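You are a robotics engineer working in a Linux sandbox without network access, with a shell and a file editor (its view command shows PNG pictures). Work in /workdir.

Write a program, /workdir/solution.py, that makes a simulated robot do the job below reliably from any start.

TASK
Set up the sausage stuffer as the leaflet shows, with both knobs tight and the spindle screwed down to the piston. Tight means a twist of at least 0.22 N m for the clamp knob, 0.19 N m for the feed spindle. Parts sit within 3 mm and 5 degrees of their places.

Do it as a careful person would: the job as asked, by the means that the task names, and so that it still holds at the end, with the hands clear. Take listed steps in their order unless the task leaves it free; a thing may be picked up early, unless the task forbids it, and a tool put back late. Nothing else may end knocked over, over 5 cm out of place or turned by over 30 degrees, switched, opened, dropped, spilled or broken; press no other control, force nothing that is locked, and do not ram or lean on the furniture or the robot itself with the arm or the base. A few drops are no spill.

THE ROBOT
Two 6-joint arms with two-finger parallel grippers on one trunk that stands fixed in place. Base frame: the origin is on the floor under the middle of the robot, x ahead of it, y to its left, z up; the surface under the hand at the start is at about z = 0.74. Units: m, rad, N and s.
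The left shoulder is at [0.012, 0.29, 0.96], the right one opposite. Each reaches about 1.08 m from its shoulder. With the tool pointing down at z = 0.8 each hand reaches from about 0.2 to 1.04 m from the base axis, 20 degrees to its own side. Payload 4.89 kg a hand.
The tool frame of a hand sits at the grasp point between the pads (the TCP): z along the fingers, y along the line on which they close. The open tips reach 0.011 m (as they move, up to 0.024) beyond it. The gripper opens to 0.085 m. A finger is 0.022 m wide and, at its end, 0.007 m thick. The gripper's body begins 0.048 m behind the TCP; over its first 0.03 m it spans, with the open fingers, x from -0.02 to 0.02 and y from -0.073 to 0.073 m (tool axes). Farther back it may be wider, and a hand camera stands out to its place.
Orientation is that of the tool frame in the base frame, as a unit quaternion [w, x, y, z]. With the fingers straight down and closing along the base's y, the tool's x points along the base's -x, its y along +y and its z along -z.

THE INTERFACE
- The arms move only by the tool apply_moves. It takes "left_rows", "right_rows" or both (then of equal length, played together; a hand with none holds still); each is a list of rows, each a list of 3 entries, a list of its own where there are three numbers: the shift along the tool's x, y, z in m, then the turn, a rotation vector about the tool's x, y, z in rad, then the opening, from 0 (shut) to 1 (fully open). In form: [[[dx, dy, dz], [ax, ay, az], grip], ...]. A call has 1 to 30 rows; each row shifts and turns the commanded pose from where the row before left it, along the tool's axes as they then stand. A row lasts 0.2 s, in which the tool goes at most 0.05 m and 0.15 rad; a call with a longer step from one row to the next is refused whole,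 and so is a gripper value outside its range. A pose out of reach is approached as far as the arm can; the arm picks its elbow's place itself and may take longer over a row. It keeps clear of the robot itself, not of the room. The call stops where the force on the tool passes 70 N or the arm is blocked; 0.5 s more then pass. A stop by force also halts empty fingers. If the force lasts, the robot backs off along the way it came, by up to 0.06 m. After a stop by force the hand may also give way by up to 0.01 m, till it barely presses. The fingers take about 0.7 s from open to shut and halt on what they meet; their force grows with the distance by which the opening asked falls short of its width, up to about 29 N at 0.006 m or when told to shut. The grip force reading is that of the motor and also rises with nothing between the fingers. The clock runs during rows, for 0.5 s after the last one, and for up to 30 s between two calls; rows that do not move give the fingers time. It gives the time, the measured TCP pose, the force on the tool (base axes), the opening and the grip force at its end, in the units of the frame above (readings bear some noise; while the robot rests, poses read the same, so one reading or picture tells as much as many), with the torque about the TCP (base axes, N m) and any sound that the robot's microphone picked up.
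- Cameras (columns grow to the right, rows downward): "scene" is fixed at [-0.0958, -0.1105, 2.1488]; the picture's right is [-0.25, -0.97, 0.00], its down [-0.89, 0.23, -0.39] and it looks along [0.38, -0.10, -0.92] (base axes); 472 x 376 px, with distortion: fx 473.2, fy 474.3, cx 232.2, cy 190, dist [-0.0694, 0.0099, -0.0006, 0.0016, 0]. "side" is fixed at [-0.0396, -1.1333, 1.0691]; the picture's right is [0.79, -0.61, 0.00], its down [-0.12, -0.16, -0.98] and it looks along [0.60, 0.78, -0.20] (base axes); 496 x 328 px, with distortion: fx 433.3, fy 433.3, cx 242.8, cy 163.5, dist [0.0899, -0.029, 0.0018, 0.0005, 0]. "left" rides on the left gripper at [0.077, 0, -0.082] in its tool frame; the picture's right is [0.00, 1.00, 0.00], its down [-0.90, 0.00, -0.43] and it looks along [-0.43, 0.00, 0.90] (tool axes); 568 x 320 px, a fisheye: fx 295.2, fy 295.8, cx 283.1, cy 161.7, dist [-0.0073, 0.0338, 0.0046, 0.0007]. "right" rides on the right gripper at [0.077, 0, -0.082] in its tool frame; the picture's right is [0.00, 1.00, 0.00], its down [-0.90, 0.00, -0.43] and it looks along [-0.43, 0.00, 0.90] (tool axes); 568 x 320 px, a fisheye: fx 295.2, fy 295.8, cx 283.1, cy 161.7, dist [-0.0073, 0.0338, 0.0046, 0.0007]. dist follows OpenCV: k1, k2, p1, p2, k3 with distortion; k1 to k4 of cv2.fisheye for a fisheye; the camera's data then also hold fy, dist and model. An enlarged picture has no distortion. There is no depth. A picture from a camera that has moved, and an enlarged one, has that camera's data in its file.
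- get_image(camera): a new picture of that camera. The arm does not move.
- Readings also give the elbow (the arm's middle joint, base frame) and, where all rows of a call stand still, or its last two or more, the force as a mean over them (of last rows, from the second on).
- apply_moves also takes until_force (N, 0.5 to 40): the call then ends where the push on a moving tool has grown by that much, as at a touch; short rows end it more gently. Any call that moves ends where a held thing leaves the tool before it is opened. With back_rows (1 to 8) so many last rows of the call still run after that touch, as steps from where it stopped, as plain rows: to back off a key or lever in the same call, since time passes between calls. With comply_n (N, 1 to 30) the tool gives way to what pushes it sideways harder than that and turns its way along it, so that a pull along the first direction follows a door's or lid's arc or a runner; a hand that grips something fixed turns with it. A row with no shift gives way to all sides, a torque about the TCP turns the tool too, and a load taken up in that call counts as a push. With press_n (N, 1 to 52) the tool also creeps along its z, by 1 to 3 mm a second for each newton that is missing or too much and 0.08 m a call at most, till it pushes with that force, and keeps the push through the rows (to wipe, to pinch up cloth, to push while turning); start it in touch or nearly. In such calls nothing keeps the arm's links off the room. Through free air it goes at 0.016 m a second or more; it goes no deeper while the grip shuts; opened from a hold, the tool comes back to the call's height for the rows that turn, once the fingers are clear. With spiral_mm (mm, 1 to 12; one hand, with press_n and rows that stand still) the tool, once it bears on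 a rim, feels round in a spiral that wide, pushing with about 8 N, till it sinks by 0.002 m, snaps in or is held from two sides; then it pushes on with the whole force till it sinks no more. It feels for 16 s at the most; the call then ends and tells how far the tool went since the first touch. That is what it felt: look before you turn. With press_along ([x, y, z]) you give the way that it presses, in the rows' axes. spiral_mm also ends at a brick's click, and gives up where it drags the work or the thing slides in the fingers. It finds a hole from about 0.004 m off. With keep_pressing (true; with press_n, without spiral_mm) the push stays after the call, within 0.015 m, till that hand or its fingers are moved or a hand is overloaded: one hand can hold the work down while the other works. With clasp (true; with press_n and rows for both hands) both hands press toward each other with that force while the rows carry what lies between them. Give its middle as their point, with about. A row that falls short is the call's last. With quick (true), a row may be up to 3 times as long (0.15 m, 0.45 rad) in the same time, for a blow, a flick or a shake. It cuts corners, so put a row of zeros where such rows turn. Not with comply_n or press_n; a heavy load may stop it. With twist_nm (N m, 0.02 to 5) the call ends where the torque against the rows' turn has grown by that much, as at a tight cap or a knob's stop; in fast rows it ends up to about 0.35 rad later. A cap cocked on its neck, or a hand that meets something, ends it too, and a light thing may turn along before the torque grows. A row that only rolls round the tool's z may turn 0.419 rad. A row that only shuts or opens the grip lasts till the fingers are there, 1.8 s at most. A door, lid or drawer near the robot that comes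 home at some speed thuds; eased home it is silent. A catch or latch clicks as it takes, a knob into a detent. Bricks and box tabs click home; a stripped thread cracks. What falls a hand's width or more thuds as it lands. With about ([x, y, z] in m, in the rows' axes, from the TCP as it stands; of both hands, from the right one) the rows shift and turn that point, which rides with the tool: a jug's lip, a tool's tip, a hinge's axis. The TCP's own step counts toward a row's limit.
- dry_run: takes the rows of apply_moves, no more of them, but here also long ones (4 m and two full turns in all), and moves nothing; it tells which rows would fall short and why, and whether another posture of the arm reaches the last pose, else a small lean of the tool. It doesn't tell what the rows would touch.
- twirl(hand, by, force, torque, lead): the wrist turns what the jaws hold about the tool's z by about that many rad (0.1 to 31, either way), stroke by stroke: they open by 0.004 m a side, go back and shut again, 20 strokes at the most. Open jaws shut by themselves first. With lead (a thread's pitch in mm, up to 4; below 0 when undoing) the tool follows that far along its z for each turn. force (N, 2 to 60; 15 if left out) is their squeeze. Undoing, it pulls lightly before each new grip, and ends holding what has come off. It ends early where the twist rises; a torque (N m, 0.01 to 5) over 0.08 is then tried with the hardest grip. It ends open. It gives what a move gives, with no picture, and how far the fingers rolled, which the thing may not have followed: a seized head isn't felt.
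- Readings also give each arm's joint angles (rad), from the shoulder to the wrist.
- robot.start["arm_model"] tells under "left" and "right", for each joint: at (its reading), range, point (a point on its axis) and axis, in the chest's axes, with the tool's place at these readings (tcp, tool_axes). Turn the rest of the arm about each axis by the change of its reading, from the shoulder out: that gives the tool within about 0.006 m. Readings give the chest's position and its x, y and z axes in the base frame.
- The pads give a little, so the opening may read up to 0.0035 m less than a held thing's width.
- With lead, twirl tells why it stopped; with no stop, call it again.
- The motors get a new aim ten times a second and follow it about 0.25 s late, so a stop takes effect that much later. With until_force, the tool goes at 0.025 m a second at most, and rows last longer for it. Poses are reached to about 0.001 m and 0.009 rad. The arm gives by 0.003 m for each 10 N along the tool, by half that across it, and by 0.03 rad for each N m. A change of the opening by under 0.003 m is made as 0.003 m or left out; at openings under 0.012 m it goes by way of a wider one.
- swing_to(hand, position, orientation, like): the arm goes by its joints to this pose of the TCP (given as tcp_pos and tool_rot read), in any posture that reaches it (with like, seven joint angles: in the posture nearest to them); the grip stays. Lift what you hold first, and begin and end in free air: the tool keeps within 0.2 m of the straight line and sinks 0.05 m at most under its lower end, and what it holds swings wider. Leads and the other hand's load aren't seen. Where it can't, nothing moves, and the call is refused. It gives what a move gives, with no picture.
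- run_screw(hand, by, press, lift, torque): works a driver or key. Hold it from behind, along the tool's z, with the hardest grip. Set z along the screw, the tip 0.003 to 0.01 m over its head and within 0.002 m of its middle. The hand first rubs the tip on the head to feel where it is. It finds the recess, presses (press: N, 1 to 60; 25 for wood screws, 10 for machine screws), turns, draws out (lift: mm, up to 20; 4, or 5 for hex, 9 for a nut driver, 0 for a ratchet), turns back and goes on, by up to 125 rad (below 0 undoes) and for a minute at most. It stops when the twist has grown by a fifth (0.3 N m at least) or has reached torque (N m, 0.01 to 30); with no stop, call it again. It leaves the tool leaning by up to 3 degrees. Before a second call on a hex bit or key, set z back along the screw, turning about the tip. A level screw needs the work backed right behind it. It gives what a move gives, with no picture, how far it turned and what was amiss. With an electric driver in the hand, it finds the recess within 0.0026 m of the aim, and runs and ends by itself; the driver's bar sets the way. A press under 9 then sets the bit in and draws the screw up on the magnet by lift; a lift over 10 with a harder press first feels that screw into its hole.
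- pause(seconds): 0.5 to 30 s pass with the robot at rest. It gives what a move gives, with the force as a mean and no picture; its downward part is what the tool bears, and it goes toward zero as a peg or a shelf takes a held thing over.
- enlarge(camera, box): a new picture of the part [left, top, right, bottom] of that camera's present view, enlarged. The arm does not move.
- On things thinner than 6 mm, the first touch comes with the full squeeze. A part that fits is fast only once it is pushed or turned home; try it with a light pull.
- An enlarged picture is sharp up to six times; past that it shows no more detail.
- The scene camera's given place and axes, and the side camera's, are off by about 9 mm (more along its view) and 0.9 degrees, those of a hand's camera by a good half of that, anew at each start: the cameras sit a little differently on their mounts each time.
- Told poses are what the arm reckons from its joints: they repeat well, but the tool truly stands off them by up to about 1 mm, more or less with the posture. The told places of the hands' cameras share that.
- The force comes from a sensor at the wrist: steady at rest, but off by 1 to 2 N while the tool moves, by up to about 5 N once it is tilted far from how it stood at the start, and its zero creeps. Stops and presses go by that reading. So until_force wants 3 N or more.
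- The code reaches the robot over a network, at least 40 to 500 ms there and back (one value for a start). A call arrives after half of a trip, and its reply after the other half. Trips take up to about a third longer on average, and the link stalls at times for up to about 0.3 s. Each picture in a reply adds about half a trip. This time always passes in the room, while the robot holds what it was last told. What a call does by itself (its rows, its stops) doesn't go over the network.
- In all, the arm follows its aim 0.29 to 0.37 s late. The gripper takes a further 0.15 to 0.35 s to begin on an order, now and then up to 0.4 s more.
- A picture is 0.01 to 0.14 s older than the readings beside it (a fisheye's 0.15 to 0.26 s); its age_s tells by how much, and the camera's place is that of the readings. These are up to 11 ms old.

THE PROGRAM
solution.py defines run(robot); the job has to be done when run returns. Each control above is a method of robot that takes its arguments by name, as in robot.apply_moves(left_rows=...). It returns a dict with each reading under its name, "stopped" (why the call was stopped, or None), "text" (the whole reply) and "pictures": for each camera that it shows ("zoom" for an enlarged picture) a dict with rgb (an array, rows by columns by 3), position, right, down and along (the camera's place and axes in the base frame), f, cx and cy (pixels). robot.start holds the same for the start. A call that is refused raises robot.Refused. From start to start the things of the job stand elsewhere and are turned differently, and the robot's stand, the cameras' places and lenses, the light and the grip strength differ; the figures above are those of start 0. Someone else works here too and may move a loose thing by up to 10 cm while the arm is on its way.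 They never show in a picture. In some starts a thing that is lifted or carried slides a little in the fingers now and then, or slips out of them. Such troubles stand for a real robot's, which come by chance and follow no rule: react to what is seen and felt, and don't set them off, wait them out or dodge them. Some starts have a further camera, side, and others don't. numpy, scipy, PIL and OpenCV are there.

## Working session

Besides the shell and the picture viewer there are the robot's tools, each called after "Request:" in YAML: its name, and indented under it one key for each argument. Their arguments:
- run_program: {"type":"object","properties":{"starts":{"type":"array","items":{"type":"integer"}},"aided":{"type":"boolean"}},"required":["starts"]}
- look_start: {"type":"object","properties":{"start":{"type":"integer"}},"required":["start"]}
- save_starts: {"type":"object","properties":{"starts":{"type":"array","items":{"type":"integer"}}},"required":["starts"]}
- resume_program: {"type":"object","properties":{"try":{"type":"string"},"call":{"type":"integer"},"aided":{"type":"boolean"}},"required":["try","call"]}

Start 0 reads:
t: 0.0
left_tcp_pos: [0.5521, 0.096, 1.0321]
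left_tool_rot: [0.001, 0.0, 1.0, -0.001]
left_contact_force: [0.0, 0.0, 0.0]
left_torque: [0.0, 0.0, 0.0]
left_finger_gap: 0.0853
left_grasp_force: 0.0
left_joint angles: [0.353, 0.225, 0.0, 1.604, 1.831, 1.571, 0.353]
left_elbow: [0.1462, 0.3811, 1.374]
right_tcp_pos: [0.4608, -0.455, 1.0012]
right_tool_rot: [0.0, 0.0, 1.0, 0.0]
right_contact_force: [0.0, 0.0, 0.0]
right_torque: [0.0, 0.0, 0.0]
right_finger_gap: 0.0853
right_grasp_force: 0.1
right_joint angles: [-0.428, -0.213, 0.0, 2.128, 1.915, 1.571, -0.428]
right_elbow: [-0.0192, -0.376, 1.3749]
chest position: [-0.0001, 0.0001, 0.9601]
chest axes: [[1.0, 0.0004, 0.0], [-0.0004, 1.0, 0.0], [0.0, 0.0, 1.0]]
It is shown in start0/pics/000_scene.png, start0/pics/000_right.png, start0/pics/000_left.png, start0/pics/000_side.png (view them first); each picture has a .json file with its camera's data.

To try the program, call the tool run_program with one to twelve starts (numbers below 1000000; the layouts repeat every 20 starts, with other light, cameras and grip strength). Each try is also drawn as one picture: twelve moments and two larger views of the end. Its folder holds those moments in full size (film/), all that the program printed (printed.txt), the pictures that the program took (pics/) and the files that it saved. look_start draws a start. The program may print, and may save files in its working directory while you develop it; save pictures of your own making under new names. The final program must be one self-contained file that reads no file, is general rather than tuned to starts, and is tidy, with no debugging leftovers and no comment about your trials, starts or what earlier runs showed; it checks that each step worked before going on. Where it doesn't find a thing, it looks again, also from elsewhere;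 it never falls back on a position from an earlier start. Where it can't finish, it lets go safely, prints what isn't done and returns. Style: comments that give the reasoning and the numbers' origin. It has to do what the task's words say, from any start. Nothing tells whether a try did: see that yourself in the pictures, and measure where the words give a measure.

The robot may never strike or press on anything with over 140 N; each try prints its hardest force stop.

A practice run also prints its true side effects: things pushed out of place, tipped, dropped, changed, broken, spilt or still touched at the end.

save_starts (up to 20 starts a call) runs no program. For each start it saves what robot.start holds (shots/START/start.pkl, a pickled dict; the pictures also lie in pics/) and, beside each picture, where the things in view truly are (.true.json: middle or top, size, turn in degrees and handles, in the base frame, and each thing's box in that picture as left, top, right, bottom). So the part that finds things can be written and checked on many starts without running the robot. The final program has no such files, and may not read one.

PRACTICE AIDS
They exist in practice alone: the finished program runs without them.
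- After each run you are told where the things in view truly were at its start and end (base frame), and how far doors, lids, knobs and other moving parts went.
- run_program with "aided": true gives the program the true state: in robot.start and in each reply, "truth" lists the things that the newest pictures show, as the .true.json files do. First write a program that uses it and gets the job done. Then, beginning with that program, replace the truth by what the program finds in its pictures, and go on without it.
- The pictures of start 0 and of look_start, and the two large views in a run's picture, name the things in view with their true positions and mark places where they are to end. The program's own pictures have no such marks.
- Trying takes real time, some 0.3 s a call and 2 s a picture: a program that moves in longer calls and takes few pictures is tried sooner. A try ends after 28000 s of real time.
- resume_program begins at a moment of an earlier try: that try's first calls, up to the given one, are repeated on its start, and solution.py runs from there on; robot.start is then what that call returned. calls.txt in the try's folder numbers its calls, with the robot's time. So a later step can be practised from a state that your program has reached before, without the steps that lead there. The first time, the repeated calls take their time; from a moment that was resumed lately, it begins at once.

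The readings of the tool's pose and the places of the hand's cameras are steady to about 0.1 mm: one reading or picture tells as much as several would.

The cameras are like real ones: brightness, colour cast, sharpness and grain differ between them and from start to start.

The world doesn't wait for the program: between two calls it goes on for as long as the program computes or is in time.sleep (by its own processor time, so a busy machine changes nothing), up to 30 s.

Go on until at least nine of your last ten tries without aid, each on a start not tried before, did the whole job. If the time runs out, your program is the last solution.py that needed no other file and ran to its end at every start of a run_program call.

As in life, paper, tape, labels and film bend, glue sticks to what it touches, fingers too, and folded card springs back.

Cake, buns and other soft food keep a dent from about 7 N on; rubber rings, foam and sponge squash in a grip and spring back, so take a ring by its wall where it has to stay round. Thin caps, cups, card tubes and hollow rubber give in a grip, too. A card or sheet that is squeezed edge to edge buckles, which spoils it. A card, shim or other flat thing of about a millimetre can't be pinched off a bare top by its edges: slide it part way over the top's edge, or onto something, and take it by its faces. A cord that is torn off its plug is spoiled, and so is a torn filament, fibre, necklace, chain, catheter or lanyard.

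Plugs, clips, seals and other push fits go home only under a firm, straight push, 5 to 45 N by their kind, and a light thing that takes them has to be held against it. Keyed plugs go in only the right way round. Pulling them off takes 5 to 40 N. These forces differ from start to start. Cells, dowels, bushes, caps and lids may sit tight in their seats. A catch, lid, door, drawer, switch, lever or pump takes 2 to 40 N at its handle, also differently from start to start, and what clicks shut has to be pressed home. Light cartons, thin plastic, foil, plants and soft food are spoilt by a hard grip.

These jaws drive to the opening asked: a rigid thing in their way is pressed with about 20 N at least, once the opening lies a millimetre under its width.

```bash
cd /workdir; ls -laR . | head -60; cat start0/pics/*.json
```

```text
.:
total 16
drwxr-xr-x  4 agent agent 4096 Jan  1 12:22 .
drwxr-xr-x 22 root  root  4096 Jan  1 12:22 ..
drwxr-xr-x  2 agent agent 4096 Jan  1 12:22 pics
drwxr-xr-x  3 agent agent 4096 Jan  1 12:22 start0

./pics:
total 8
drwxr-xr-x 2 agent agent 4096 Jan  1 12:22 .
drwxr-xr-x 4 agent agent 4096 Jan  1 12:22 ..

./start0:
total 12
drwxr-xr-x 3 agent agent 4096 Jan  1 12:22 .
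drwxr-xr-x 4 agent agent 4096 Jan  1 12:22 ..
drwxr-xr-x 2 agent agent 4096 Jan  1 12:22 pics

./start0/pics:
total 1040
drwxr-xr-x 2 agent agent   4096 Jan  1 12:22 .
drwxr-xr-x 3 agent agent   4096 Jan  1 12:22 ..
-rw-r--r-- 1 agent agent    273 Jan  1  1970 000_left.json
-rw-r--r-- 1 agent agent 254017 Jan  1  1970 000_left.png
-rw-r--r-- 1 agent agent    273 Jan  1  1970 000_right.json
-rw-r--r-- 1 agent agent 276045 Jan  1  1970 000_right.png
-rw-r--r-- 1 agent agent    280 Jan  1  1970 000_scene.json
-rw-r--r-- 1 agent agent 250806 Jan  1  1970 000_scene.png
-rw-r--r-- 1 agent agent    272 Jan  1  1970 000_side.json
-rw-r--r-- 1 agent agent 246874 Jan  1  1970 000_side.png
{"position": [0.4754, 0.0956, 1.1134], "right": [-0.0005, 1.0, -0.0031], "down": [0.9021, 0.0017, 0.4316], "along": [0.4316, -0.0026, -0.9021], "f": 295.2, "cx": 283.1, "cy": 161.7, "fy": 295.8, "dist": [-0.0073, 0.0338, 0.0046, 0.0007], "model": "fisheye", "age_s": 0.199}{"position": [0.3834, -0.4559, 1.0815], "right": [-0.0007, 1.0, -0.0022], "down": [0.9024, 0.0015, 0.4307], "along": [0.4307, -0.0017, -0.9025], "f": 295.2, "cx": 283.1, "cy": 161.7, "fy": 295.8, "dist": [-0.0073, 0.0338, 0.0046, 0.0007], "model": "fisheye", "age_s": 0.21}{"position": [-0.0958, -0.1105, 2.1488], "right": [-0.2481, -0.9687, 0.0], "down": [-0.8926, 0.2286, -0.3887], "along": [0.3765, -0.0964, -0.9214], "f": 473.2, "cx": 232.2, "cy": 190.0, "fy": 474.3, "dist": [-0.0694, 0.0099, -0.0006, 0.0016, 0], "model": "radial", "age_s": 0.042}{"position": [-0.0396, -1.1333, 1.0691], "right": [0.7909, -0.6119, 0.0], "down": [-0.12, -0.1552, -0.9806], "along": [0.6, 0.7756, -0.1962], "f": 433.3, "cx": 242.8, "cy": 163.5, "fy": 433.3, "dist": [0.0899, -0.029, 0.0018, 0.0005, 0], "model": "radial", "age_s": 0.037}
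```

View /workdir/start0/pics/000_scene.png

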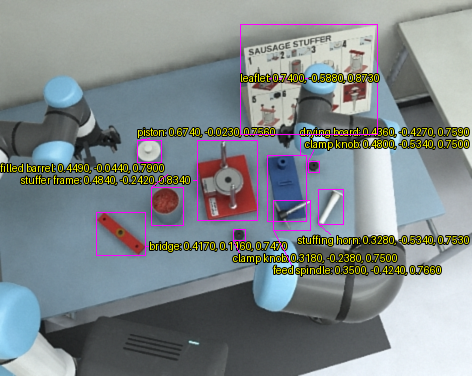

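View /workdir/start0/pics/000_right.png

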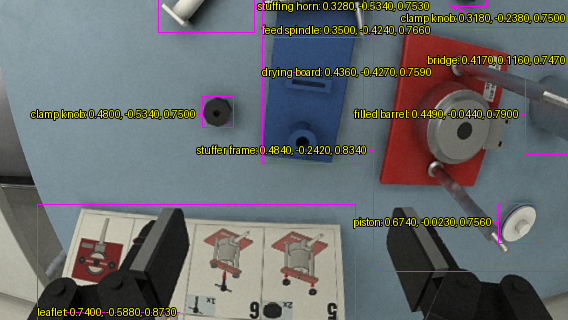

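View /workdir/start0/pics/000_left.png

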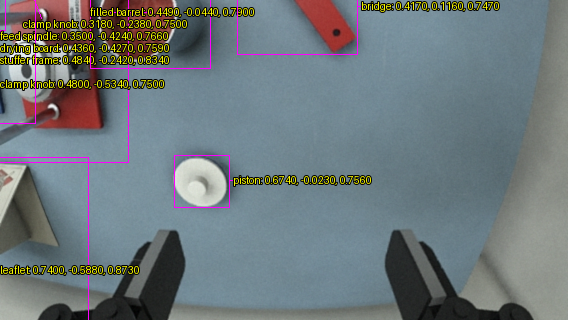

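View /workdir/start0/pics/000_side.png

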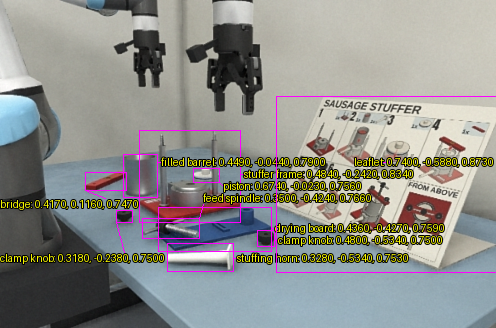

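Request:
save_starts:
  starts: [0,1,2,3,4,5,6,7,8,9,10,11,12,13,14,15,16,17,18,19]

```text
shots/0: start.pkl, pics/000_scene.true.json, pics/000_right.true.json, pics/000_left.true.json, pics/000_side.true.json
shots/1: start.pkl, pics/000_scene.true.json, pics/000_right.true.json, pics/000_left.true.json, pics/000_side.true.json
shots/2: start.pkl, pics/000_scene.true.json, pics/000_right.true.json, pics/000_left.true.json, pics/000_side.true.json
shots/3: start.pkl, pics/000_scene.true.json, pics/000_right.true.json, pics/000_left.true.json, pics/000_side.true.json
shots/4: start.pkl, pics/000_scene.true.json, pics/000_right.true.json, pics/000_left.true.json, pics/000_side.true.json
shots/5: start.pkl, pics/000_scene.true.json, pics/000_right.true.json, pics/000_left.true.json, pics/000_side.true.json
shots/6: start.pkl, pics/000_scene.true.json, pics/000_right.true.json, pics/000_left.true.json, pics/000_side.true.json
shots/7: start.pkl, pics/000_scene.true.json, pics/000_right.true.json, pics/000_left.true.json, pics/000_side.true.json
shots/8: start.pkl, pics/000_scene.true.json, pics/000_right.true.json, pics/000_left.true.json, pics/000_side.true.json
shots/9: start.pkl, pics/000_scene.true.json, pics/000_right.true.json, pics/000_left.true.json, pics/000_side.true.json
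shots/10: start.pkl, pics/000_scene.true.json, pics/000_right.true.json, pics/000_left.true.json, pics/000_side.true.json
shots/11: start.pkl, pics/000_scene.true.json, pics/000_right.true.json, pics/000_left.true.json, pics/000_side.true.json
shots/12: start.pkl, pics/000_scene.true.json, pics/000_right.true.json, pics/000_left.true.json, pics/000_side.true.json
shots/13: start.pkl, pics/000_scene.true.json, pics/000_right.true.json, pics/000_left.true.json, pics/000_side.true.json
shots/14: start.pkl, pics/000_scene.true.json, pics/000_right.true.json, pics/000_left.true.json, pics/000_side.true.json
shots/15: start.pkl, pics/000_scene.true.json, pics/000_right.true.json, pics/000_left.true.json, pics/000_side.true.json
shots/16: start.pkl, pics/000_scene.true.json, pics/000_right.true.json, pics/000_left.true.json, pics/000_side.true.json
shots/17: start.pkl, pics/000_scene.true.json, pics/000_right.true.json, pics/000_left.true.json, pics/000_side.true.json
shots/18: start.pkl, pics/000_scene.true.json, pics/000_right.true.json, pics/000_left.true.json, pics/000_side.true.json
shots/19: start.pkl, pics/000_scene.true.json, pics/000_right.true.json, pics/000_left.true.json, pics/000_side.true.json
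```

```bash
cd /workdir; ls; ls shots | head -30; ls -R shots/0; nproc; free -g; python3 -V; python3 -c "import cv2, scipy, numpy; print(cv2.__version__, scipy.__version__, numpy.__version__)"; pip list 2>/dev/null
```

```text
pics
shots
start0
0
1
10
11
12
13
14
15
16
17
18
19
2
3
4
5
6
7
8
9
shots/0:
pics
start.pkl

shots/0/pics:
000_left.json
000_left.png
000_left.true.json
000_right.json
000_right.png
000_right.true.json
000_scene.json
000_scene.png
000_scene.true.json
000_side.json
000_side.png
000_side.true.json
2
               total        used        free      shared  buff/cache   available
Mem:               3           0           3           0           0           3
Swap:              0           0           0
Python 3.13.15
4.12.0 1.16.1 2.3.5
```

```bash
cd /workdir; cat shots/0/pics/000_scene.true.json; echo; python3 -c "
import pickle
d=pickle.load(open('shots/0/start.pkl','rb'))
for k,v in d.items():
    if k=='pictures':
        for c,p in v.items(): print(c,{a:(b if a!='rgb' else b.shape) for a,b in p.items()})
    else: print(k,':',v)
"
```

```text
{"time_s": 0.0, "things": [{"name": "stuffer frame", "centre": [0.484, -0.242, 0.834], "size": [0.2, 0.16, 0.188], "yaw": 177.0, "tilt": 0, "foot_top_z": [0.74, 0.928], "box": [197, 140, 257, 220]}, {"name": "stuffing horn", "centre": [0.328, -0.534, 0.753], "size": [0.036, 0.112, 0.036], "yaw": -136.0, "tilt": 5, "foot_top_z": [0.73, 0.776], "box": [318, 189, 343, 224]}, {"name": "filled barrel", "centre": [0.449, -0.044, 0.79], "size": [0.086, 0.086, 0.1], "yaw": -145.0, "tilt": 0, "foot_top_z": [0.74, 0.84], "box": [151, 187, 183, 225]}, {"name": "piston", "centre": [0.674, -0.023, 0.756], "size": [0.079, 0.079, 0.032], "yaw": 47.0, "tilt": 0, "foot_top_z": [0.74, 0.772], "box": [137, 140, 161, 162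]}, {"name": "bridge", "centre": [0.417, 0.116, 0.747], "size": [0.176, 0.034, 0.014], "yaw": 37.0, "tilt": 0, "foot_top_z": [0.74, 0.754], "box": [96, 212, 145, 255]}, {"name": "clamp knob", "centre": [0.48, -0.534, 0.75], "size": [0.034, 0.034, 0.02], "yaw": 2.0, "tilt": 0, "foot_top_z": [0.74, 0.76], "box": [308, 161, 319, 172]}, {"name": "clamp knob", "centre": [0.318, -0.238, 0.75], "size": [0.034, 0.034, 0.02], "yaw": -114.0, "tilt": 0, "foot_top_z": [0.74, 0.76], "box": [233, 229, 245, 240]}, {"name": "feed spindle", "centre": [0.35, -0.424, 0.766], "size": [0.1, 0.03, 0.108], "yaw": -168.0, "tilt": 94, "foot_top_z": [0.747, 0.784], "box": [273, 200, 310, 230]}, {"name": "drying board", "centre": [0.436, -0.427, 0.759], "size": [0.09, 0.22, 0.038], "yaw": -97.0, "tilt": 0, "foot_top_z": [0.74, 0.778], "box": [267, 155, 306, 221]}, {"name": "leaflet", "centre": [0.74, -0.588, 0.873], "size": [0.42, 0.193, 0.265], "yaw": -92.0, "tilt": 0, "foot_top_z": [0.74, 1.005], "box": [240, 24, 377, 134]}]}
stopped : None
text : t: 0.0
left_tcp_pos: [0.5521, 0.096, 1.0321]
left_tool_rot: [0.001, 0.0, 1.0, -0.001]
left_contact_force: [0.0, 0.0, 0.0]
left_torque: [0.0, 0.0, 0.0]
left_finger_gap: 0.0853
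left_grasp_force: 0.0
left_joint angles: [0.353, 0.225, 0.0, 1.604, 1.831, 1.571, 0.353]
left_elbow: [0.1462, 0.3811, 1.374]
right_tcp_pos: [0.4608, -0.455, 1.0012]
right_tool_rot: [0.0, 0.0, 1.0, 0.0]
right_contact_force: [0.0, 0.0, 0.0]
right_torque: [0.0, 0.0, 0.0]
right_finger_gap: 0.0853
right_grasp_force: 0.1
right_joint angles: [-0.428, -0.213, 0.0, 2.128, 1.915, 1.571, -0.428]
right_elbow: [-0.0192, -0.376, 1.3749]
chest position: [-0.0001, 0.0001, 0.9601]
chest axes: [[1.0, 0.0004, 0.0], [-0.0004, 1.0, 0.0], [0.0, 0.0, 1.0]]
t : 0.0
left_tcp_pos : [0.5521, 0.096, 1.0321]
left_tool_rot : [0.001, 0.0, 1.0, -0.001]
left_contact_force : [0.0, 0.0, 0.0]
left_torque : [0.0, 0.0, 0.0]
left_finger_gap : 0.0853
left_grasp_force : 0.0
left_joint angles : [0.353, 0.225, 0.0, 1.604, 1.831, 1.571, 0.353]
left_elbow : [0.1462, 0.3811, 1.374]
right_tcp_pos : [0.4608, -0.455, 1.0012]
right_tool_rot : [0.0, 0.0, 1.0, 0.0]
right_contact_force : [0.0, 0.0, 0.0]
right_torque : [0.0, 0.0, 0.0]
right_finger_gap : 0.0853
right_grasp_force : 0.1
right_joint angles : [-0.428, -0.213, 0.0, 2.128, 1.915, 1.571, -0.428]
right_elbow : [-0.0192, -0.376, 1.3749]
chest position : [-0.0001, 0.0001, 0.9601]
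chest axes : [[1.0, 0.0004, 0.0], [-0.0004, 1.0, 0.0], [0.0, 0.0, 1.0]]
scene {'position': array([-0.0958, -0.1105,  2.1488]), 'right': array([-0.2481, -0.9687,  0.    ]), 'down': array([-0.8926,  0.2286, -0.3887]), 'along': array([ 0.3765, -0.0964, -0.9214]), 'f': 473.2, 'cx': 232.2, 'cy': 190.0, 'fy': 474.3, 'dist': array([-0.0694,  0.0099, -0.0006,  0.0016,  0.    ]), 'model': 'radial', 'age_s': 0.042, 'rgb': (376, 472, 3)}
right {'position': array([ 0.3834, -0.4559,  1.0815]), 'right': array([-7.0e-04,  1.0e+00, -2.2e-03]), 'down': array([0.9024, 0.0015, 0.4307]), 'along': array([ 0.4307, -0.0017, -0.9025]), 'f': 295.2, 'cx': 283.1, 'cy': 161.7, 'fy': 295.8, 'dist': array([-0.0073,  0.0338,  0.0046,  0.0007]), 'model': 'fisheye', 'age_s': 0.21, 'rgb': (320, 568, 3)}
left {'position': array([0.4754, 0.0956, 1.1134]), 'right': array([-5.0e-04,  1.0e+00, -3.1e-03]), 'down': array([0.9021, 0.0017, 0.4316]), 'along': array([ 0.4316, -0.0026, -0.9021]), 'f': 295.2, 'cx': 283.1, 'cy': 161.7, 'fy': 295.8, 'dist': array([-0.0073,  0.0338,  0.0046,  0.0007]), 'model': 'fisheye', 'age_s': 0.199, 'rgb': (320, 568, 3)}
side {'position': array([-0.0396, -1.1333,  1.0691]), 'right': array([ 0.7909, -0.6119,  0.    ]), 'down': array([-0.12  , -0.1552, -0.9806]), 'along': array([ 0.6   ,  0.7756, -0.1962]), 'f': 433.3, 'cx': 242.8, 'cy': 163.5, 'fy': 433.3, 'dist': array([ 0.0899, -0.029 ,  0.0018,  0.0005,  0.    ]), 'model': 'radial', 'age_s': 0.037, 'rgb': (328, 496, 3)}
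arm_model : {'left': {'at': [0.35291, 0.22462, 0.0, 1.60466, 1.83068, 1.57027, 0.35291], 'range': [[-2.96706, 2.96706], [-1.65806, 1.95477], [0.0, 0.0], [0.03491, 2.86234], [-1.15192, 4.76475], [-2.96706, 2.96706], [-3.05433, 3.05433]], 'point': [[0.06, 0.42, 0.0], [0.0123, 0.2905, 0.0], [0.0123, 0.2905, 0.0], [0.1464, 0.3807, 0.4143], [0.5021, 0.2498, 0.3141], [0.4582, 0.1306, 0.3141], [0.5521, 0.0959, 0.2142]], 'axis': [[0.0, 0.0, -1.0], [0.3455, 0.9384, 0.0], [0.0, 0.0, 0.0], [0.3455, 0.9384, 0.0], [-0.3455, -0.9384, 0.0], [0.9384, -0.3455, 0.0013], [-0.0011, 0.0009, 1.0]], 'slides': [False, False, False, False, False, False, False], 'tcp': [0.5523, 0.0958, 0.0722], 'tool_axes': [[-1.0, -0.0001, -0.0011], [-0.0001, 1.0, -0.0009], [0.0011, -0.0009, -1.0]]}, 'right': {'at': [-0.42778, -0.21276, 0.0, 2.12825, 1.91532, 1.57062, -0.42795], 'range': [[-2.96706, 2.96706], [-1.65806, 1.95477], [0.0, 0.0], [0.03491, 2.86234], [-1.15192, 4.76475], [-2.96706, 2.96706], [-3.05433, 3.05433]], 'point': [[0.06, -0.42, 0.0], [0.1172, -0.2944, 0.0], [0.1172, -0.2944, 0.0], [-0.0188, -0.3764, 0.4154], [0.3169, -0.5294, 0.283], [0.3696, -0.4139, 0.283], [0.4606, -0.4553, 0.183]], 'axis': [[0.0, 0.0, 1.0], [0.4148, 0.9099, 0.0], [0.0, 0.0, 0.0], [0.4148, 0.9099, 0.0], [-0.4148, -0.9099, 0.0], [-0.9099, 0.4148, 0.0002], [-0.0001, 0.0002, -1.0]], 'slides': [False, False, False, False, False, False, False], 'tcp': [0.4606, -0.4553, 0.0409], 'tool_axes': [[-1.0, -0.0002, 0.0001], [-0.0002, 1.0, 0.0002], [-0.0001, 0.0002, -1.0]]}}
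```

```bash
cd /workdir; python3 -c "
from PIL import Image
import glob
for g in range(2):
    W=Image.new('RGB',(472*4,376*3))
    for i in range(12):
        s=g*12+i
        if s>=20: break
        W.paste(Image.open(f'shots/{s}/pics/000_scene.png'),((i%4)*472,(i//4)*376))
    W.save(f'/tmp/m{g}.png')
"
```

```text
(no output)
```

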